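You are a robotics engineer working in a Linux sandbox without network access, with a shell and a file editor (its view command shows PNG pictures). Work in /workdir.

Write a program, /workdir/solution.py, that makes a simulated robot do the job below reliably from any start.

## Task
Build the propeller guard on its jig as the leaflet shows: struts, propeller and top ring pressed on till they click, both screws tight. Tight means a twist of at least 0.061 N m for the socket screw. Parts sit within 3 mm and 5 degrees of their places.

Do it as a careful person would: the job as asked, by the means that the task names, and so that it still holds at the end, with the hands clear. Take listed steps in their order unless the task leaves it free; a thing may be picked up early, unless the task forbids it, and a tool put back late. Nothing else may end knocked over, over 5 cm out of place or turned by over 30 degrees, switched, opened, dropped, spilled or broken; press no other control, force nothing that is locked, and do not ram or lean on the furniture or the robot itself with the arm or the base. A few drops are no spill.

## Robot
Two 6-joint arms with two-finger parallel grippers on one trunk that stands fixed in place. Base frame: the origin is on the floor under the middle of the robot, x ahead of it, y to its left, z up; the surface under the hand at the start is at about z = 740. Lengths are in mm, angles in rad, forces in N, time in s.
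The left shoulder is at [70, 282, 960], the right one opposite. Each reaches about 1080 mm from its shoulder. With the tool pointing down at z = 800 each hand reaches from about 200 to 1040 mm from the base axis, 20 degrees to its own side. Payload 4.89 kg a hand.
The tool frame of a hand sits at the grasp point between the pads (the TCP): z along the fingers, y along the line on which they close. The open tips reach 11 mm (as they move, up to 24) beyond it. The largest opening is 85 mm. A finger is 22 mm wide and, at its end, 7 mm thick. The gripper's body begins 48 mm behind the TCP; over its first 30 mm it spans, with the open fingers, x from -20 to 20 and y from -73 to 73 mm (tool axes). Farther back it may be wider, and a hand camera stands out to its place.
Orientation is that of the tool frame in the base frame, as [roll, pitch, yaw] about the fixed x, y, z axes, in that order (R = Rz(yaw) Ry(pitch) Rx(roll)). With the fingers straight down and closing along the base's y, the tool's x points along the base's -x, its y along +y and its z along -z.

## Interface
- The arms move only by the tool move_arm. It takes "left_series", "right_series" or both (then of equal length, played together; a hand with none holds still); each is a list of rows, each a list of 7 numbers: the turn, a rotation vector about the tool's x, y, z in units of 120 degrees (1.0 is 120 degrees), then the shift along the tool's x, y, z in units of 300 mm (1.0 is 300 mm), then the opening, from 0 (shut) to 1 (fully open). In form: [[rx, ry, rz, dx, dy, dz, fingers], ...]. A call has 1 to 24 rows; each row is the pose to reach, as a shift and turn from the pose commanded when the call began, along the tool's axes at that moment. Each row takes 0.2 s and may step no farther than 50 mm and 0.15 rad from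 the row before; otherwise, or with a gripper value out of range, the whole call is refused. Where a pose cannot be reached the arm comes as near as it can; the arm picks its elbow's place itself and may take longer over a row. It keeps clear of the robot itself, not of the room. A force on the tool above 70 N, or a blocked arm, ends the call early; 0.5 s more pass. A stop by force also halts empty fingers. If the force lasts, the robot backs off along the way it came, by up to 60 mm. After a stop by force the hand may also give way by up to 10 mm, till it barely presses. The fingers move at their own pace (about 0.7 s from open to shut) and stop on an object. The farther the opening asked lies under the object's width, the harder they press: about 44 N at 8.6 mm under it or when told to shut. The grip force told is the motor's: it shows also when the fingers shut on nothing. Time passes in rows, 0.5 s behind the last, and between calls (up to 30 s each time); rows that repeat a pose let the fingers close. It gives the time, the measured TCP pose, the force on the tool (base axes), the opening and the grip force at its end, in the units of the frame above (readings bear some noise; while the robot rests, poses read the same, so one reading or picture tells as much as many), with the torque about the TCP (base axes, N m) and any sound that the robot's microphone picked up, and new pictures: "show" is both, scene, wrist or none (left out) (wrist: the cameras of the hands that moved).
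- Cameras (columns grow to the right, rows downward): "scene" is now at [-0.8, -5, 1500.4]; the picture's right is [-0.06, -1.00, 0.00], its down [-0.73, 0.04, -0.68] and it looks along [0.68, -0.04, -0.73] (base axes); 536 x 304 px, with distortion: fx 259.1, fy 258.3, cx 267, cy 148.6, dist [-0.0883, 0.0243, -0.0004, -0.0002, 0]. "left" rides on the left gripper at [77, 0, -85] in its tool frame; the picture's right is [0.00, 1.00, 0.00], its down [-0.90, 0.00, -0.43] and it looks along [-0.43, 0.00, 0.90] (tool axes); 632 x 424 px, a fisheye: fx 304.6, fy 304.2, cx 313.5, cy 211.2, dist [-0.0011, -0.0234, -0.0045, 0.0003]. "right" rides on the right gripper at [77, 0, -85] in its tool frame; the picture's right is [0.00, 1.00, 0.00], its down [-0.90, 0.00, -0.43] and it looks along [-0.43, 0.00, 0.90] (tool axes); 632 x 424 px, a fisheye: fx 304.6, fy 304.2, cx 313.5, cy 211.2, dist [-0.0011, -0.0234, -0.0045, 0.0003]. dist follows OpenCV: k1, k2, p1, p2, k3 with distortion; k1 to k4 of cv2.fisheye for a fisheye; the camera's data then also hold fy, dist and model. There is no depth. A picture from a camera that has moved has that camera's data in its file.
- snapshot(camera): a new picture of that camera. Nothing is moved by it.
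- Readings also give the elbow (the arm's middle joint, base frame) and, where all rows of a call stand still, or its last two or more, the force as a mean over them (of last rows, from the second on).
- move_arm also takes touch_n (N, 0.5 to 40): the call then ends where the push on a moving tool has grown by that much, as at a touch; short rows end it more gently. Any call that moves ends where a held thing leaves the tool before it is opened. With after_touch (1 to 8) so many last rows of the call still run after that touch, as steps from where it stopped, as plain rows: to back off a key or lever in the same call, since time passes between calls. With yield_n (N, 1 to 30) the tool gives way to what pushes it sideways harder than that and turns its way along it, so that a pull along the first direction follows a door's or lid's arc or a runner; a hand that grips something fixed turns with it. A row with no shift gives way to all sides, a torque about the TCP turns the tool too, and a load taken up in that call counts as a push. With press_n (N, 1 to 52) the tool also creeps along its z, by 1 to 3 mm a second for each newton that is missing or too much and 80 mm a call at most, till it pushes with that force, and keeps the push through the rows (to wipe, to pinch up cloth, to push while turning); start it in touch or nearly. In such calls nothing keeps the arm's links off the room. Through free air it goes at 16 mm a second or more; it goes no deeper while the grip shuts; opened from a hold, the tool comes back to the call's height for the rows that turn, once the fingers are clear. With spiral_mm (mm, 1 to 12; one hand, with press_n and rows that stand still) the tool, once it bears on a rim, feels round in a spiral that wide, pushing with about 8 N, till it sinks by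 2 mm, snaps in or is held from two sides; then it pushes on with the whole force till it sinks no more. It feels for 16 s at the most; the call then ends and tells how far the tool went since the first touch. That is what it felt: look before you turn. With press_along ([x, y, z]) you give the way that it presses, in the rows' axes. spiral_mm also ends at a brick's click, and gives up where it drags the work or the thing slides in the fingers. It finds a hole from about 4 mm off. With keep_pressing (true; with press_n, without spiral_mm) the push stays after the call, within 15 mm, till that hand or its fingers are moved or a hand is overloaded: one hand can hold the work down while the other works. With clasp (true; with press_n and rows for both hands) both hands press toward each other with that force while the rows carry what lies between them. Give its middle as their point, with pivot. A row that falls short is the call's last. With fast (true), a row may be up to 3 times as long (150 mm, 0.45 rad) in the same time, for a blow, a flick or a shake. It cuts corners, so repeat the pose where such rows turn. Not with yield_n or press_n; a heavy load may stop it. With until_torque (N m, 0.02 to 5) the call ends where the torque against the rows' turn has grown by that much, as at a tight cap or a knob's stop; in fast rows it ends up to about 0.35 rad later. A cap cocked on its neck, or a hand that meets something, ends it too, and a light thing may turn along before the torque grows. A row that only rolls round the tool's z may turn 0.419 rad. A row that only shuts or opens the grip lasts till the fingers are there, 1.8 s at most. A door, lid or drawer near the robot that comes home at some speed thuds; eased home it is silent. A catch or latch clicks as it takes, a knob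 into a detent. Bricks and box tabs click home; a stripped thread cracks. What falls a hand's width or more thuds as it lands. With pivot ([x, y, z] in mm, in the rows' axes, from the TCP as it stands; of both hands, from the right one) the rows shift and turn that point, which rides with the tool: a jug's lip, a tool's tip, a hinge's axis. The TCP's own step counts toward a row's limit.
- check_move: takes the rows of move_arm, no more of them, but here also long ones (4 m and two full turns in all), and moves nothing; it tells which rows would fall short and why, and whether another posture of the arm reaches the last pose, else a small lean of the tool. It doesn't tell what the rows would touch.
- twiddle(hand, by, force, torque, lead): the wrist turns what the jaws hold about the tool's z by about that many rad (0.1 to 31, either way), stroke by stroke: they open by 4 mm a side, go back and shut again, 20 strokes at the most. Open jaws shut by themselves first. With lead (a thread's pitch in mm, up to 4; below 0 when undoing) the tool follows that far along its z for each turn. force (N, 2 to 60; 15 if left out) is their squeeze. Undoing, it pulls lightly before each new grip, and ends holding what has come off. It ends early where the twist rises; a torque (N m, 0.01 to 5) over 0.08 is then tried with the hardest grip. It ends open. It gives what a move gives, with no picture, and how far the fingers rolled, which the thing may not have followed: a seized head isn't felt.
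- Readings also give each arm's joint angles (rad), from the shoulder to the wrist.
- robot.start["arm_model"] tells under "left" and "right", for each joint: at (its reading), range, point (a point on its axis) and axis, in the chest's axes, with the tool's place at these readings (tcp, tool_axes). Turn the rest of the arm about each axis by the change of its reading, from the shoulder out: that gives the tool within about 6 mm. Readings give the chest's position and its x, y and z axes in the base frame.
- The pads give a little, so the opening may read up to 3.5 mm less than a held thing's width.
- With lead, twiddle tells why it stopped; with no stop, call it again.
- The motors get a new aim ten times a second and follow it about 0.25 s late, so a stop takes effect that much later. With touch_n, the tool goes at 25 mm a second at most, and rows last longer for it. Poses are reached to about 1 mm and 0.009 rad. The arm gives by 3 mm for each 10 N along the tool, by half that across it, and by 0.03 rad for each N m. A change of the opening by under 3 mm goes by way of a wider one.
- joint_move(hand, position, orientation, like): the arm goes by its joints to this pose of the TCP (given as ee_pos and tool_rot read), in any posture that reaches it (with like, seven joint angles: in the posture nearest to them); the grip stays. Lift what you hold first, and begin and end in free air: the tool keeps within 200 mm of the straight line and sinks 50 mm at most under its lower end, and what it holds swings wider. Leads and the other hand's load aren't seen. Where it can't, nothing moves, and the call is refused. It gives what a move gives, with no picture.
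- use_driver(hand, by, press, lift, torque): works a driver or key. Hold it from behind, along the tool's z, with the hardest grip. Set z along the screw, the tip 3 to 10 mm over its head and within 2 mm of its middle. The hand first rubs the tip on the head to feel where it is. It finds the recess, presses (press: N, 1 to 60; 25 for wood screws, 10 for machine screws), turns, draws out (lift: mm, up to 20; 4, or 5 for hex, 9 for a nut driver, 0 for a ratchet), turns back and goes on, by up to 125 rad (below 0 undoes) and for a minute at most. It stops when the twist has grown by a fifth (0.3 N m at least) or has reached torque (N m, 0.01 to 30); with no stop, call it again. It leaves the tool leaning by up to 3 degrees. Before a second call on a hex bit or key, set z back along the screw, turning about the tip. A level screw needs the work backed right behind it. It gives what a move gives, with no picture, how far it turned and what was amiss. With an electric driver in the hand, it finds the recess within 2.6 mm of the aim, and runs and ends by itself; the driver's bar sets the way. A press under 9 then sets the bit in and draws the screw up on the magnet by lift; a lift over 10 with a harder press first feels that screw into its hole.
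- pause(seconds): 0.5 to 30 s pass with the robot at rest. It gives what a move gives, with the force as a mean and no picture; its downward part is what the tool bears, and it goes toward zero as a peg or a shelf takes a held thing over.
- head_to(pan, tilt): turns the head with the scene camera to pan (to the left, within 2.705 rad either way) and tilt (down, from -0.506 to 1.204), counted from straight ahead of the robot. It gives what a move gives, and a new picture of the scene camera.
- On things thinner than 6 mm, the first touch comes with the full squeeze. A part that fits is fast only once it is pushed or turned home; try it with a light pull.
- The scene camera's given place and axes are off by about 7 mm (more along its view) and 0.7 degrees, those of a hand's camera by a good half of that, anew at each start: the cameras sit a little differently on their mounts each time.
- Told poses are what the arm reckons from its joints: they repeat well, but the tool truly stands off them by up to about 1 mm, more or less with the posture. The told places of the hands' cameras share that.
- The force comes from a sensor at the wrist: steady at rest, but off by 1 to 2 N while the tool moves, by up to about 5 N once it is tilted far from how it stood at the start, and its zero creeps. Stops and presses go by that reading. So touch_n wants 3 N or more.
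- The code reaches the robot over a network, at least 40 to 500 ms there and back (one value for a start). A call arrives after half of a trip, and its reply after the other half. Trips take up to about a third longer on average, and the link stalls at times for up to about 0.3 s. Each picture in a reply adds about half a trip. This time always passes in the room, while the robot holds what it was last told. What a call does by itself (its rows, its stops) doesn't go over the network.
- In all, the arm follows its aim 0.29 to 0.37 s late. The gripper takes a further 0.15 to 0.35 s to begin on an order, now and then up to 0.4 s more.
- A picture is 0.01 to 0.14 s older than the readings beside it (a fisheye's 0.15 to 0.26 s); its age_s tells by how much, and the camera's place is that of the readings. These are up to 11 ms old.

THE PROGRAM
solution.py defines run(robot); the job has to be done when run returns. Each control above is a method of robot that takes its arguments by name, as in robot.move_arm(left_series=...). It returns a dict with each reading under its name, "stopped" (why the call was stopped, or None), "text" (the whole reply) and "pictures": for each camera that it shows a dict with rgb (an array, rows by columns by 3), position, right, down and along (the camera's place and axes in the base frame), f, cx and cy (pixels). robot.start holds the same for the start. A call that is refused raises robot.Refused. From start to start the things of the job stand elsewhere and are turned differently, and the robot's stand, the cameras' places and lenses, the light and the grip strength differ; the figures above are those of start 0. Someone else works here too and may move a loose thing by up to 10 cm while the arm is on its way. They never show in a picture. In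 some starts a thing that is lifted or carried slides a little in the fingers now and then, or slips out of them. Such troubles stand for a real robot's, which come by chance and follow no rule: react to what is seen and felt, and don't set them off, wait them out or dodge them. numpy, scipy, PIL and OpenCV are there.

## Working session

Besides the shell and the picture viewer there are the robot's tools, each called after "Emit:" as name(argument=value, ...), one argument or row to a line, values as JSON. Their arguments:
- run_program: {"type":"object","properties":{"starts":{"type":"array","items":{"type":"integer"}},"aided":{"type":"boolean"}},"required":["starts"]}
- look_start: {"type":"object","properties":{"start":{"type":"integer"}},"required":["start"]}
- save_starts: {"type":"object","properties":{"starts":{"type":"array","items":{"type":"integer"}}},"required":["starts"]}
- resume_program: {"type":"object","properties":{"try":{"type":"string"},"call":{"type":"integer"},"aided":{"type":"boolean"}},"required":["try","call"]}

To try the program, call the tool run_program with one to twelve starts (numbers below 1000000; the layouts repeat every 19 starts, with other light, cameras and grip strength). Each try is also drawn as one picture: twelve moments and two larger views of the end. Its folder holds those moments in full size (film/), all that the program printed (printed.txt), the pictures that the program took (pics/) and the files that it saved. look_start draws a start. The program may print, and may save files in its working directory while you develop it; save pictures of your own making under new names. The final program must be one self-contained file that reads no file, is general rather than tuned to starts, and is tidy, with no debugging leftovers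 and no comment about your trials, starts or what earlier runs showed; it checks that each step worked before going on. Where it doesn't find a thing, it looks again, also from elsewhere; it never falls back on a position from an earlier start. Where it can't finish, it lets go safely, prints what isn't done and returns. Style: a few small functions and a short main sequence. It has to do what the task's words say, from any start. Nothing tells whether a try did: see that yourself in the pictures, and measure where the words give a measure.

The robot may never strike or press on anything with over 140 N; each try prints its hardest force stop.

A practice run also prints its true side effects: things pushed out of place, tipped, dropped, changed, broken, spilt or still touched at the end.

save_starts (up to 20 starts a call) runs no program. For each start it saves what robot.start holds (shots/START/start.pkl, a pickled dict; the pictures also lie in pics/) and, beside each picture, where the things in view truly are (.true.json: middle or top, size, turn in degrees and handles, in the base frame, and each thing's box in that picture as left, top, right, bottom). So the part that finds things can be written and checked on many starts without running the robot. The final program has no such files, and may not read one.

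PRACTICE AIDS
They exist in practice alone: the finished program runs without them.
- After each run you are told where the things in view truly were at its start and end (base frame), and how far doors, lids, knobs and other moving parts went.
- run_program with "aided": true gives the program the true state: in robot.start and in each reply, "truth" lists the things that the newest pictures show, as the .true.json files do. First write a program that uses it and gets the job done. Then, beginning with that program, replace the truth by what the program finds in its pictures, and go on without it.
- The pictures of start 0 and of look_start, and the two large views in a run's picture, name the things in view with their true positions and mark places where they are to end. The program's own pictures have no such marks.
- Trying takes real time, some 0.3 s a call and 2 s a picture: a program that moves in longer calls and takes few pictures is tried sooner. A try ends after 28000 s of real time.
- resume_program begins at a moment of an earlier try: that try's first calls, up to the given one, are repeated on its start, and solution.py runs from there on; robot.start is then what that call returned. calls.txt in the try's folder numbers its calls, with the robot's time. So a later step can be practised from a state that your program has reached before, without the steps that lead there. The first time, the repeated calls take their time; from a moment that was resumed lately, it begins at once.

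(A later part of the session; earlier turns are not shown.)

```bash
cd /workdir; ls; ls dev; wc -l dev/src/*.py src/*.py 2>/dev/null; cat dev/build.py
```

```text
dev
pics
runs
shots
solution.py
src
start0
arm.py
base.py
build.py
cal0.py
cal1.py
cal2.py
data.py
ed.py
geo0.py
geo1.py
geo2.py
geo3.py
geo4.py
harness.py
logs.py
mont.py
mount0.pkl
off.py
pics.py
scr.py
show.py
src_ctx5_a
t1.py
t10.py
t11.py
t12.py
t13.py
t14.py
t15.py
t16.py
t17.py
t2.py
t3.py
t4.py
t5.py
t6.py
t7.py
t8.py
t9.py
vis.py
   79 src/a_geometry.py
  180 src/b_parts.py
  302 src/c_sight.py
  146 src/e_hand.py
  251 src/f_bench.py
   85 src/g_plan.py
  322 src/h_work.py
   19 src/y_debug.py
   26 src/z_main.py
 1410 total
import glob,sys
def source(final=False, skip=()):
    s=''.join(open(f).read() for f in sorted(glob.glob('/workdir/src/*.py')) if not any(k in f for k in skip))
    if final: s=''.join(l for l in s.splitlines(True) if not l.rstrip().endswith('#dbg')).rstrip()+'\n'
    return s
if __name__=='__main__':
    s=source('final' in sys.argv)
    if 'drop' in sys.argv:
        s+='\nDROP_SPEC = %s\n'%sys.argv[sys.argv.index('drop')+1]+open('/workdir/dev/harness.py').read()
    open('/workdir/solution.py','w').write(s)
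```

```bash
cd /workdir; cat src/a_geometry.py src/b_parts.py
```

```text
"""Builds the propeller guard on its jig. Lengths are in mm; poses are 4 x 4 matrices in the base frame."""
from copy import copy
from dataclasses import dataclass, field
from itertools import product, takewhile

import cv2
import numpy as np
from numpy.linalg import inv, norm
from scipy.ndimage import gaussian_filter
from scipy.spatial.transform import Rotation

TABLE = 740.0
CLEAR, LOW, HIGH = TABLE + 145, TABLE + 165, TABLE + 260  # what is carried stays over CLEAR, the TCP over LOW
CELL = 2.0
STROKE = np.radians(300)
SURE = 0.22
TIGHT = 0.12  # N m; twice the least that counts, for the noise of the sensor
GIVE = 0.4  # mm by which the arm gives for each newton along the tool
DOWN = np.diag([-1.0, 1.0, -1.0, 1.0])


class Trouble(Exception):
    """A step did not work out, but may be tried again."""


class Hopeless(Exception):
    """A step cannot be done."""


# ---------------------------------------------------------------- poses and shapes

def frame(place=(0, 0, 0), turn=(0, 0, 0)):
    pose = np.eye(4)
    pose[:3, :3] = Rotation.from_rotvec(turn).as_matrix()
    pose[:3, 3] = place
    return pose


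def shift(x=0.0, y=0.0, z=0.0):
    return frame((x, y, z))


def spin(angle):
    return frame(turn=(0, 0, angle))


def raised(pose, height):
    return shift(z=max(height - pose[2, 3], 0.0)) @ pose


def turn_of(pose):
    return Rotation.from_matrix(pose[:3, :3]).as_rotvec()


def tilt_of(pose):
    return np.arccos(np.clip(pose[2, 2], -1, 1))


def apply(pose, points):
    return np.asarray(points) @ pose[:3, :3].T + pose[:3, 3]


def circle(radius, z, count, x=0.0, y=0.0):
    angles = np.arange(count) * 2 * np.pi / count
    return np.c_[x + radius * np.cos(angles), y + radius * np.sin(angles), np.full(count, z)]


def rod(radius, z0, z1, x=0.0, y=0.0, top=None):
    return np.r_[circle(radius, z0, 24, x, y), circle(top or radius, z1, 24, x, y)]


def box(x0, x1, y0, y1, z0, z1):
    return np.array(list(product((x0, x1), (y0, y1), (z0, z1))), float)


def hoop(thickness):
    """A flat guard ring, as convex pieces."""
    rims = np.stack([circle(r, z, 60) for r in (94, 108) for z in (0, thickness)], 1)
    return list(np.concatenate([rims, np.roll(rims, 1, 0)], 1))


# ---------------------------------------------------------------- the parts and the hand

GREEN, ANY, DARK, GREY, PALE, WARM, TEAL, RED = range(8)
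HOLES = circle(101, 0, 6)[:, :2]
MISSES = np.r_[np.zeros((2, 3)), circle(0.9, 0, 4), circle(1.8, 0, 8)]


def fingertip(opening):
    """How far the fingertips reach beyond the TCP."""
    return np.interp(opening, (20, 40, 72, 85), (24, 22, 15, 11))


def hand_boxes(shut, opened):
    """The room that the gripper takes in the tool frame while its opening lies between these two."""
    tip, near, far = fingertip(shut), shut / 2, opened / 2
    knuckle = 64 + opened / 8
    finger = [(11, far + 7, tip - 6, tip), (11, far + 12, tip - 38, tip - 6), (20, far + 22, tip - 45, tip - 38),
              (20, min(far + 34, 75), tip - 60, tip - 45), (20, knuckle, -49, min(tip - 60, -40))]
    boxes = [box(-x, x, side * near, side * y, z0, z1) for x, y, z0, z1 in finger for side in (1, -1)]
    return boxes + [box(-20, 20, -knuckle, knuckle, -90, -48)]


@dataclass(eq=False)
class Grasp:
    """A pinch at a point of a part, `inset` behind the fingertips and `aside` from the middle of the pads."""
    point: tuple
    width: float
    inset: float
    turn: float = 0.0
    lean: float = 0.0
    aside: float = 0.0
    cost: float = 0.0
    exact: bool = True

    def __post_init__(self):
        self.opening = min(self.width + 12, 85)
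        self.tool = (shift(*self.point) @ spin(np.radians(self.turn)) @ frame(turn=(0, np.radians(self.lean), 0))
                     @ DOWN @ shift(-self.aside, 0, self.inset - fingertip(self.width)))


@dataclass(eq=False)
class Part:
    """`pieces` are convex. `marks` are points with the colour that shows there. `rests` are the ways in which
    it stands or lies over the table, tipped by `wobble` or so, and `fallen` those after a fall. It looks the
    same after 1 / `turns` of a turn. It may be let go `drop` over its seat."""
    name: str
    pieces: list
    marks: list
    grasps: list = field(default_factory=list)
    rests: list = field(default_factory=lambda: [np.eye(4)])
    fallen: list = field(default_factory=list)
    turns: int = 1
    wobble: float = 0.01
    loose_turn: float = 0.01
    drop: float = 2.5
    clicks: bool = False
    dark: bool = True

    def __post_init__(self):
        self.corners = np.concatenate(self.pieces)
        self.middle = (self.corners.min(0) + self.corners.max(0)) / 2
        self.radius = norm(self.corners - self.middle, axis=1).max()

    def at(self, pose):
        return [apply(pose, piece) for piece in self.pieces]

    def span(self, pose):
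        """Heights of the lowest and the highest point over the table."""
        return np.percentile(apply(pose, self.corners)[:, 2] - TABLE, (0, 100))

    def laid(self, pose, height=0.0):
        """The pose, tipped to the nearest way of resting and set down at this height over the table."""
        tilt = min((tilt_of(rest) for rest in self.rests[:1] + self.fallen), key=lambda tilt: abs(tilt - tilt_of(pose)))
        across, middle = np.cross((0, 0, 1), pose[:3, 2]), apply(pose, self.middle)
        pose = frame(middle, across * (tilt - tilt_of(pose)) / max(norm(across), 1e-6)) @ shift(*-middle) @ pose
        return shift(z=height - self.span(pose)[0]) @ pose


def lying(height, middle, lean=90.0):
    """Rest of a part on its side, with the point `middle` of its axis at this height."""
    return frame((0, 0, height), (np.radians(lean), 0, 0)) @ shift(z=-middle)


def axis(z0, z1, count):
    return np.linspace((0, 0, z0), (0, 0, z1), count)


def sleeve(radius, z0, z1, count):
    return np.concatenate([circle(radius, z, 8) for z in np.linspace(z0, z1, count)])


def spokes(xs, ys, z):
    return np.array([(x, y, z) for x in xs for y in ys], float)


def blades():
    stations = ((9, 5.3), (18, 6.6), (30, 9.4), (45, 9.8), (60, 8.6), (75, 6.5), (85, 3.7), (89, 0.9))
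    cuts = [[(r, half * np.cos(0.4 - r / 318), 5 + half * np.sin(0.4 - r / 318) + skin)
             for half in (-chord, chord) for skin in (-0.6, 0.6)] for r, chord in stations]
    return [np.array(a + b) * (side, side, 1) for a, b in zip(cuts, cuts[1:]) for side in (1, -1)]


def handle():
    corner = np.concatenate([circle(5 * np.cos(a), 5 * np.sin(a), 8) for a in np.linspace(-1.57, 1.57, 5)])
    return np.concatenate([corner + point for point in box(-25, 25, -3, 3, 92, 98)])


BAND = hoop(2.5) + [rod(9.5, 0, 2.5, x, y) for x, y in HOLES]
BESIDE_BAND = np.r_[circle(86, 1, 18), circle(117, 1, 18)]
LOWER_RING = Part(
    "lower ring", BAND + [rod(8, 0, 11.7, x, y) for x, y in HOLES],
    [(DARK, circle(101, 1, 24)), (WARM, np.r_[circle(84, 0, 18), circle(40, 0, 6)]), (GREEN, circle(128, -8, 18))],
    rests=[shift(z=8.5)], turns=72)
STRUT = Part(
    "strut", [rod(4, 0, 8), rod(6.5, 8, 39), rod(4.5, 39, 101), rod(3, 101, 108), rod(3, 108, 110, top=2)],
    [(GREY, axis(3, 56, 6)), (GREY, axis(64, 107, 5)), (GREY, axis(11, 105, 2))]
    + [(GREEN, axis(20, 100, 5) + (x, 0, 0)) for x in (-13, 13)],
    [Grasp((0, 0, 70), 9, 14, lean=lean, cost=abs(lean) / 15) for lean in (0, 15, -15)]
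    + [Grasp((0, 0, z), 9 if z > 39 else 13, 3.3, lean=-45, aside=-7.7, cost=5) for z in (30, 55, 70, 85)]
    + [Grasp((0, 0, z), 9 if z > 39 else 13, 2.5, lean=side + lean, aside=-lean / 5.5, cost=abs(z - 50) / 20 + lean / 15,
             exact=False) for z in (20, 52, 70, 90) for side in (90, -90) for lean in (0, 30)],
    rests=[shift(z=7)], fallen=[lying(5.6, 55, 91.5)], turns=24, clicks=True, dark=False)
MIDDLE_RING = Part(
    "middle ring", BAND + [box(-96, 96, -6, 6, 0, 2.5), box(-11, 11, -96, 96, 0, 2.5), box(-36, 36, -20, 20, 0, 15),
                           box(-12, 12, -107, -95, 0, 14.5)],
    [(DARK, circle(101, 1, 24)), (GREEN, BESIDE_BAND), (DARK, spokes((-28, 28), (-13, 13), 12)),
     (DARK, np.r_[spokes((-80, -60, 60, 80), (0,), 1), spokes((-7, 7), (-75, -45, 45, 75), 1)]),
     (GREEN, np.r_[spokes((-75, 75), (-13, 13), 1), spokes((-19, 19), (-70, 70), 1)])],
    [Grasp((0, 0, 9), 72, 4.3, turn=turn, lean=lean, cost=abs(lean) / 10)
     for turn in (90, 270) for lean in (0, 8, -8, 16, -16)])
TUBE = Part(
    "tube", [rod(8, -85, 65), rod(12, 65, 85)],
    [(DARK, axis(-78, 58, 10)), (WARM, axis(69, 81, 3)), (GREEN, sleeve(22, -60, 60, 3)), (DARK, axis(-82, 61, 2)),
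     (GREEN, axis(-91, 93, 2))],
    [Grasp((0, 0, z), 16, inset, lean=side * (90 + lean), cost=abs(lean) / 10 + (z < 0) + 2 * (inset < 5))
     for z in (15, -15) for inset in (6.5, 3.5) for side in (1, -1) for lean in (0, 15, -15)]
    + [Grasp((0, 0, z), 24 if z > 65 else 16, 4, lean=lean, cost=abs(z) / 15, exact=False)
       for z in (50, 75, 82, -45, -60, -70, -80) for lean in (90, -90)],
    rests=[lying(10, 0, 88.5), lying(20, 0)], turns=36, wobble=0.03, drop=3.5, dark=False)
CLAMP = Part(
    "motor clamp", [box(-36, 36, -20, 20, 0, 12), rod(17.4, 12, 33), rod(2.5, 33, 42.5)],
    [(ANY, spokes((-31, -22, 22, 31), (-15, 15), 10)), (TEAL, circle(15, 28, 12)),
     (GREEN, np.r_[spokes((-44, 44), (-12, 12), 4), spokes((-26, 26), (-28, 28), 4)])],
    [Grasp((0, 0, 23), 34.8, 8.5 - abs(lean) / 6, turn=turn, lean=lean, cost=abs(lean) / 10)
     for turn in (0, 45, 90, 135) for lean in (0, 15, -15)]
    + [Grasp((0, 0, 25), 34.8, 3.5, turn=turn, lean=-45, aside=-4, cost=5) for turn in (0, 90)]
    + [Grasp((0, 0, 26), 34.8, 6, turn=turn, lean=lean, exact=False) for turn in (0, 45, 90, 135) for lean in (90, -90)],
    fallen=[lying(19.5, 12, 97)], turns=2, loose_turn=0.05, dark=False)
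SCREW = Part(
    "screw", [rod(2.5, 0, 16), rod(4.25, 16, 21)],
    [(ANY, axis(4, 19, 6)), (GREEN, axis(-8, 29, 2))] + [(GREEN, sleeve(10, 2, 14, 2)[k::8]) for k in range(8)],
    [Grasp((0, 0, 18.5), 8.5, 10 - abs(lean) / 5, lean=lean, aside=aside, cost=abs(lean) / 8)
     for aside in (5, -5) for lean in (0, 12, -12, 24, -24, 36, -36)]
    + [Grasp((0, 0, 18.5), 8.5, 2.1, lean=-45, aside=-8.9, cost=5)]
    + [Grasp((0, 0, 18.5), 8.5, 2.4, lean=lean, aside=aside, exact=False) for lean in (84, -84) for aside in (0, 7, -7)],
    fallen=[lying(3.5, 10.5, 84)], turns=24, drop=9.0, dark=False)
PROPELLER = Part(
    "propeller", [rod(10, 0, 13.2), rod(10, 13.2, 17.2, top=4.8)] + blades(),
    [(PALE, spokes((-55, -35, 0, 35, 55), (0,), 6)), (PALE, spokes((-80, -70), (0,), 5)), (PALE, spokes((70, 80), (0,), 5)),
     (GREEN, spokes((-70, -45, 45, 70), (-17, 17), 5)), (GREEN, spokes((-95, 95), (0,), 5))],
    [Grasp((0, 0, 7), 20, inset, turn=turn, cost=5 - inset + abs(turn) / 15) for inset in (5, 2) for turn in (0, 18, -18)]
    + [Grasp((0, 0, 11), 20, 2, turn=turn, cost=8, exact=False) for turn in (0, 30, 60, 90, 120, 150)],
    rests=[np.eye(4)] + [frame((0, 0, 12), (roll, 0, 0)) @ shift(z=-7) for roll in (-0.45, 0.45)],
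    turns=2, wobble=0.15, loose_turn=0.1, clicks=True, dark=False)
TOP_RING = Part(
    "top ring", BAND + [rod(7.9, 0, 13, x, y) for x, y in HOLES],
    [(DARK, circle(101, 1, 24)[np.arange(24) % 4 > 0]), (WARM, circle(101, 10, 6)), (GREEN, BESIDE_BAND)],
    [Grasp((101, 0, 8.5), 15.8, 4.7, turn=turn) for turn in (90, 270)], turns=6, loose_turn=0.05, drop=4.0)
KEY = Part(
    "hex key", [rod(2.15, 0, 88), handle()],
    [(RED, spokes((-25, -12, 0, 12, 25), (-4, 4), 99)), (ANY, axis(60, 80, 3)),
     (GREEN, np.r_[spokes((-24, 0, 24), (-15, 15), 99), spokes((-38, 38), (0,), 99)])],
    [Grasp((0, 0, 95), 16, 24)]
    + [Grasp((0, 0, 95), 60, 4.2, turn=90, lean=-45, aside=-6.8, cost=5)]
    + [Grasp((0, 0, 95), 60, 5, turn=90, lean=lean, exact=False) for lean in (90, -90)],
    rests=[shift(z=5)], fallen=[lying(8, 95, 86.5)], turns=2, wobble=0.003, drop=3.0, dark=False)
SCREW_HEAD = Part("screw", SCREW.pieces[1:], [], dark=False)
KIT = {MIDDLE_RING: 1, TUBE: 1, CLAMP: 1, KEY: 1, PROPELLER: 1, TOP_RING: 1, STRUT: 6, SCREW: 2}
```

```bash
cd /workdir; cat src/c_sight.py
```

```text
# ---------------------------------------------------------------- pictures

def ramp(values, low, high):
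    return np.clip((values - low) / (high - low), 0, 1)


def colour_classes(rgb):
    """How much each pixel belongs to each class, judged against the green of the table in the same picture."""
    red, green, blue = np.log(cv2.GaussianBlur(rgb.astype(np.float32), (0, 0), 0.8) + 8).transpose(2, 0, 1)
    hues = np.dstack([red - green, blue - green, green])
    bright = hues[green > np.log(60)]
    table = np.median(bright[bright[:, :2].sum(1) < np.percentile(bright[:, :2].sum(1), 15)], 0)
    table = np.median(bright[norm(bright[:, :2] - table[:2], axis=1) < 0.06], 0)
    red, blue, light = (hues - table).transpose(2, 0, 1)
    thing, warm = ramp(np.hypot(red, blue), 0.045, 0.12), ramp(red - blue, 0.2, 0.35)
    dark = ramp(-light, 0.3, 0.55)
    plain = thing * (1 - warm)
    grey = ramp(-light, 0.12, 0.28) * ramp(light, -0.95, -0.75)
    return np.dstack([1 - thing, thing, plain * dark, plain * grey, plain * (1 - dark), warm, ramp(-red, 0.03, 0.15),
                      ramp(red, 0.5, 0.9) * ramp(blue, -0.3, -0.1)])


def contrast(slopes, _=None):
    """Strength of colour edges; a change toward green or away from it counts most."""
    return norm(slopes, axis=-1) + 2 * np.abs(slopes @ (-0.5, 1, -0.5))


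def brightening(slopes, _):
    return slopes @ (0.6, 0.6, 0.3)


def hue_change(slopes, colours):
    """Strength of colour edges that hardly heeds shadows."""
    along = (colours + 8) / norm(colours + 8, axis=-1, keepdims=True)
    light = (slopes * along).sum(-1, keepdims=True)
    return 0.2 * np.abs(light[..., 0]) + 6 * norm(slopes - light * along, axis=-1)


def camera_pose(picture):
    pose = shift(*picture["position"])
    pose[:3, :3] = Rotation.from_matrix(np.c_[picture["right"], picture["down"], picture["along"]]).as_matrix()
    return pose


class View:
    """A picture with its camera. `blind` marks the pixels that show only the fingers or the rim of the lens."""

    def __init__(self, picture, hand=None):
        self.fisheye, self.distortion = picture["model"] == "fisheye", np.array(picture["dist"])
        self.focal, self.centre = np.array([picture["f"], picture["fy"]]), np.array([picture["cx"], picture["cy"]])
        self.image = cv2.GaussianBlur(picture["rgb"].astype(np.float32), (0, 0), 0.7)
        self.colours, self.grain = colour_classes(picture["rgb"]), np.median(contrast(np.diff(self.image[::4], axis=1)))
        self.blind = np.zeros(self.image.shape[:2], np.uint8)
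        self.pose = hand.pose @ hand.mount if hand else camera_pose(picture)
        self.number = len(LOG) - 1  #dbg
        if hand:
            self.tool = hand.pose
            self.blind = self.cover([apply(hand.pose, b) for b in hand_boxes(hand.width, hand.width)])[::2, ::2].copy()
            self.blind[norm(np.indices(self.blind.shape)[::-1].transpose(1, 2, 0) - self.centre, axis=2) > 305] = 1

    def pixels(self, local):
        """Pixels of points given in the camera's frame."""
        radius = np.hypot(local[:, 0], local[:, 1]) + 1e-9
        angle = np.minimum(np.arctan2(radius, local[:, 2]), 1.4)
        ray, terms = (angle, self.distortion) if self.fisheye else (np.tan(angle), self.distortion[:2])
        return local[:, :2] * (ray * np.polyval([*terms[::-1], 1], ray * ray) / radius)[:, None] * self.focal + self.centre

    def project(self, points):
        return self.pixels(apply(inv(self.pose), points))

    def index(self, pixels):
        """Rows and columns of these pixels, and which of them show the scene."""
        exact = np.rint(pixels).astype(int)
        column, row = np.clip(exact, 3, np.array(self.blind.shape[::-1]) - 4).T
        return row, column, (column == exact[:, 0]) & (row == exact[:, 1]) & (self.blind[row, column] == 0)

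    def contours(self, pieces):
        """Points along the contour of each convex piece, a few pixels apart."""
        to_camera = inv(self.pose)
        for piece in pieces:
            local = apply(to_camera, piece)
            if local[:, 2].min() > 3:
                hull = cv2.convexHull((300 * local[:, :2] / local[:, 2:]).astype(np.float32), returnPoints=False)[:, 0]
                corners, pixels = piece[hull], self.pixels(local[hull])
                counts = np.maximum(norm(np.roll(pixels, -1, 0) - pixels, axis=1) // 4, 1).astype(int)
                steps = np.repeat((np.roll(corners, -1, 0) - corners) / counts[:, None], counts, 0)
                yield corners[0] + np.cumsum(steps, 0)

    def cover(self, pieces):
        """Mask of the pieces, at twice the size of the picture."""
        mask = np.zeros(np.array(self.blind.shape) * 2, np.uint8)
        for contour in self.contours(pieces):
            cv2.fillPoly(mask, [np.rint(self.project(contour) * 16 + 4).astype(np.int32)], 1, shift=3)
        return mask

    def without(self, things):
        """A copy in which these known things, given as (colour, pieces), count as free room."""
        view = copy(self)
        view.colours = self.colours.copy()
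        for colour, pieces in things:
            mask = cv2.dilate(self.cover(pieces), np.ones((11, 11), np.uint8))[::2, ::2] > 0
            here, known = view.colours[mask], self.colours[mask, colour]
            here[:, DARK:] *= 1 - 0.6 * known[:, None]
            here[:, ANY] *= 1 - known if colour == WARM else 0.3
            here[:, GREEN] = np.maximum(here[:, GREEN], known)
            view.colours[mask] = here
        return view

    def outline(self, pieces, clutter):
        """Points on the free silhouette of the pieces, with their pixels and outward normals."""
        contours = list(self.contours(pieces)) or [np.zeros((2, 3))]
        starts, ends = np.concatenate(contours), np.concatenate([np.roll(c, -1, 0) for c in contours])
        points, along = (starts + ends) / 2, self.project(ends) - self.project(starts)
        pixels, lengths = self.project(points), norm(along, axis=1)
        normals = along[:, ::-1] * (1, -1) / (lengths[:, None] + 1e-9)
        mask, keep = self.cover(pieces) | clutter, np.diff(np.cumsum(np.minimum(lengths, 2)) // 2, prepend=0) > 0
        for distance in (1.2, 2.5):
            keep &= self.index(pixels + distance * normals)[2]
            column, row = np.clip(np.rint(2 * (pixels + distance * normals) + 0.5).astype(int), 0,
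                                  np.array(mask.shape[::-1]) - 1).T
            keep &= mask[row, column] == 0
        return points[keep], pixels[keep], normals[keep]

    def edges(self, pixels, normals, reach, measure):
        """How far along each normal the strongest near edge lies, and whether there is one."""
        steps = np.arange(-reach - 1, reach + 1.01, 0.5)
        spots = (pixels[:, None] + normals[:, None] * steps[:, None]).astype(np.float32)
        profile = cv2.remap(self.image, spots[..., 0], spots[..., 1], cv2.INTER_LINEAR, borderMode=cv2.BORDER_REPLICATE)
        slope, steps = measure(profile[:, 2:] - profile[:, :-2], profile[:, 1:-1]), steps[2:-2]
        before, here, after = slope[:, :-2], slope[:, 1:-1], slope[:, 2:]
        peaks = (here >= before) & (here >= after) & (here > 3 + 1.5 * self.grain)
        strength = np.where(peaks, here * np.exp(-(steps / reach) ** 2 / 2), 0)
        best = np.arange(len(pixels)), strength.argmax(1)
        fine = (before - after)[best] / np.minimum((before - 2 * here + after)[best], -1e-6)
        return steps[best[1]] + 0.25 * np.clip(fine, -1, 1), strength[best] > 0


def fit_edges(part, views, poses, spread, reaches, others=()):
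    """Finds the parameters for which the part's silhouette lies on edges in the views. `poses(x)` gives the pose of
    the part and of each camera. Returns the parameters and, for each view, the share of the silhouette that fits."""
    x, clutter = np.zeros(len(spread)), [view.cover(others) for view in views]
    for reach in reaches:
        pose, cameras = poses(x)
        matches, counts = [], []
        measure = brightening if part.dark else hue_change if part.fallen and tilt_of(pose) > 1 else contrast
        for view, camera, mask in zip(views, cameras, clutter):
            points, pixels, normals = view.outline(part.at(view.pose @ inv(camera) @ pose), mask)
            points = apply(camera @ inv(view.pose), points)
            offsets, found = view.edges(pixels, normals, reach, measure) if len(points) else ([], np.zeros(0, bool))
            matches.append((apply(inv(pose), points[found]), (pixels + normals * np.c_[offsets])[found], normals[found]))
            counts.append(max(len(points), 12))

        def misfits(x):
            pose, cameras = poses(x)
            return [((view.pixels(apply(inv(camera) @ pose, points)) - pixels) * normals).sum(1)
                    for view, camera, (points, pixels, normals) in zip(views, cameras, matches)]

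        for _ in range(4):
            misfit = np.concatenate(misfits(x))
            slopes = np.stack([np.concatenate(misfits(x + 1e-3 * step)) - misfit for step in np.diag(spread)], 1) / 1e-3
            weighted = slopes.T / (1 + (misfit / max(reach / 5, 0.5)) ** 2)
            x = x - spread * np.linalg.solve(weighted @ slopes + np.eye(len(x)), weighted @ misfit + x / spread)
    return x, [np.sum(np.abs(misfit) < 0.8) / count for misfit, count in zip(misfits(x), counts)]


def refine(part, pose, views, spread, reaches=(6, 4, 3, 2), pivot=None, others=()):
    """The pose near this one that fits the views best, and the share of the silhouette that fits.
    `spread` is the doubt in shift and turn about the pivot; each camera may be off a little, too."""
    pivot = shift(*apply(pose, part.middle)) if pivot is None else pivot
    cameras, local = [view.pose for view in views], inv(pivot) @ pose

    def poses(x):
        return pivot @ frame(x[:3], x[3:6]) @ local, [shift(*d) @ c for d, c in zip(x[6:].reshape(-1, 3), cameras)]

    play = 0.15 if len(views) > 1 else 1e-3
    x, shares = fit_edges(part, views, poses, np.r_[spread, [play] * 3 * len(views)], reaches, others)
    return poses(x)[0], np.mean(shares)


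def colours_at(views, points):
    """Colour classes at these points; near views count more. A thing has to show in most views, free room in some."""
    total, weights, count = np.zeros((len(points), 8), np.float32), np.full(len(points), 1e-3, np.float32), np.float32(0)
    for view in views:
        local = apply(inv(view.pose), points).astype(np.float32)
        row, column, seen = view.index(view.pixels(local))
        weight = seen * (1e5 / (local * local).sum(1)) ** 2
        total += view.colours[row, column] * weight[:, None]
        weights, count = weights + weight, count + seen
    means, proof = total / weights[:, None], np.minimum(count / (1 + (len(views) > 2)), 1)
    return np.c_[np.minimum(1.5 * means[:, GREEN], 1), means[:, ANY:] ** 2 * proof[:, None]]


def cradle_outward(pose, views):
    """The middle ring's pose, or that turned by half: whichever has the black cradle on its rim in the right place."""
    foot, lead = apply(pose, spokes((-9, -3, 3, 9), (-104, -101, -98, 98, 101, 104), 3)), 0.0
    for view in views:
        row, column, seen = view.index(view.project(foot))
        blue = np.log(view.image[row, column, 2] + 5).reshape(4, 2, 3).mean((0, 2))
        lead += seen.all() * (blue[1] - blue[0])
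    note("cradle", lead) #dbg
    return pose if lead > 0 else pose @ spin(np.pi)


class Area:
    """A rectangle of the table as several views show it, in which parts can be searched for."""

    def __init__(self, views, low, high, cell):
        self.views, self.cell, self.layers = views, cell, {}
        self.grid = np.stack(np.meshgrid(*[np.arange(a, b, cell) for a, b in zip(low, high)], indexing="ij"), 2)

    def layer(self, height):
        level = round(height / 4) * 4
        if level not in self.layers:
            flat = self.grid.reshape(-1, 2)
            colours = colours_at(self.views, np.c_[flat, np.full(len(flat), TABLE + level)])
            self.layers[level] = np.ascontiguousarray(colours.T).reshape(8, *self.grid.shape[:2])
        return self.layers[level]

    def scores(self, part, pose):
        """Likeness of the part, turned and raised as in this pose, over each cell."""
        rows, columns = self.grid.shape[:2]
        score = np.ones((rows, columns), np.float32)
        for colour, points in part.marks:
            total = np.zeros_like(score)
            for x, y, z in apply(pose, points):
                i, j = round(x / self.cell), round(y / self.cell)
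                if abs(i) < rows and abs(j) < columns:
                    total[max(-i, 0):rows - max(i, 0), max(-j, 0):columns - max(j, 0)] += \
                        self.layer(z)[colour, max(i, 0):rows + min(i, 0), max(j, 0):columns + min(j, 0)]
            score *= total / len(points)
        return score ** (1 / 3) * 0.9 + cv2.GaussianBlur(score, (0, 0), 1.5) ** (1 / 3) * 0.1

    def search(self, part, count=1, rests=None, taken=False):
        """The likeliest places of the part on the table, but for the cells that are taken: for each one, its likeness
        and the poses worth a closer fit."""
        poses = []
        for rest in rests or part.rests:
            span = 2 * np.pi / (part.turns if tilt_of(rest) < 1 else 1)
            steps = 1 if span < 0.3 else int(span * part.radius / (2.5 * self.cell)) + 1
            poses.append([spin(yaw) @ rest for yaw in np.arange(steps) * span / steps])
        best, which = np.zeros((2, len(poses), *self.grid.shape[:2]), np.float32)
        for r, turned in enumerate(poses):
            for k, pose in enumerate(turned):
                score = self.scores(part, pose)
                which[r][score > best[r]] = k
                np.maximum(best[r], score, out=best[r])
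        best *= np.logical_not(taken)
        for _ in range(count):
            top, spot = best.max(), self.grid[np.unravel_index(best.argmax(), best.shape)[1:]]
            near = norm(self.grid - spot, axis=2) < 25
            cells = [np.unravel_index((scores * near).argmax(), near.shape) for scores in best]
            yield top, [shift(*self.grid[cell], TABLE) @ poses[r][int(which[r][cell])]
                        for r, cell in enumerate(cells) if best[r][cell] >= 0.85 * top]
            best[:, near] = 0

    def rummage(self, part, count, fixtures, skyline):
        """As `search`, but for a part that may lie in any way and on anything: the best of many guesses are varied.
        It is hardly to be found within the fixtures or high over the skyline; both are maps of heights."""
        levels = np.arange(-4, 172, 4)
        volume = np.stack([self.layer(z) for z in levels], 3)
        volume[ANY:] *= np.where(levels < (fixtures + 8 * (fixtures > 0))[..., None], 0.2, 1).astype(np.float32)
        volume[ANY:, [0, -1]] = volume[ANY:, :, [0, -1]] = volume[ANY:, ..., [0, -1]] = 0
        borne = (levels < cv2.dilate(skyline, np.ones((13, 13)))[..., None] + 18).ravel()
        origin, pitch, random = np.r_[self.grid[0, 0], TABLE - 4], np.r_[self.cell, self.cell, 4], np.random.default_rng(0)

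        def likeness(turns, middles):
            score, lies, matrices = 1.0, False, turns.as_matrix().astype(np.float32)
            for colour, points in part.marks:
                spots = matrices @ np.float32(points - part.middle).T + (middles - origin)[..., None]
                cells = np.rint(spots.T / pitch[:, None]).astype(np.int32).swapaxes(0, 1)
                cells = np.ravel_multi_index(tuple(cells), volume.shape[1:], mode="clip")
                score = score * (0.02 + 0.98 * volume[colour].ravel()[cells].mean(0))
                lies = lies | (borne[cells].any(0) & (colour != GREEN))
            return score ** (1 / 3) * np.where(lies, 1, 0.5)

        def guesses(number):
            rests = Rotation.from_matrix([rest[:3, :3] for rest in part.rests + part.fallen])
            yaw, roll = (Rotation.from_rotvec(random.uniform(0, 2 * np.pi, (number, 1)) * (0, 0, 1)) for _ in range(2))
            lean = Rotation.from_rotvec(random.normal(size=(number, 3)) * random.uniform(0, 0.6, (number, 1)))
            turns = lean * yaw * rests[random.integers(len(rests), size=number)] * roll
            spots = np.c_[np.unravel_index(np.searchsorted(odds, random.uniform(0, odds[-1], number)), volume.shape[1:])]
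            middles = origin + spots * pitch - turns.apply(random.choice(marks, number) - part.middle)
            best = np.argsort(-likeness(turns, middles))[:12]
            return np.c_[turns[best].as_rotvec(), middles[best]]

        colour, marks = part.marks[0]
        odds = np.cumsum(volume[colour] ** 3 * gaussian_filter(volume[GREEN], (5, 5, 0)) ** 2, dtype=float)
        poses = np.concatenate([guesses(20000) for _ in range(12)])
        for spread in np.geomspace(6, 0.7, 14):
            steps = random.normal(0, spread, (len(poses), 60, 6)) * np.linspace(0, 1, 60)[:, None]
            turns = (Rotation.from_rotvec(steps[..., :3].reshape(-1, 3) * 1.5 / part.radius)
                     * Rotation.from_rotvec(np.repeat(poses[:, :3], 60, 0)))
            middles = (poses[:, None, 3:] + steps[..., 3:]).reshape(-1, 3)
            scores = likeness(turns, middles).reshape(-1, 60)
            poses = np.c_[turns.as_rotvec(), middles][scores.argmax(1) + 60 * np.arange(len(poses))]
        scores = scores.max(1)
        for _ in range(count):
            best = poses[scores.argmax()]
            yield scores.max(), [frame(best[3:], best[:3]) @ shift(*-part.middle)]
            scores[norm(poses[:, 3:] - best[3:], axis=1) < 15] = 0
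```

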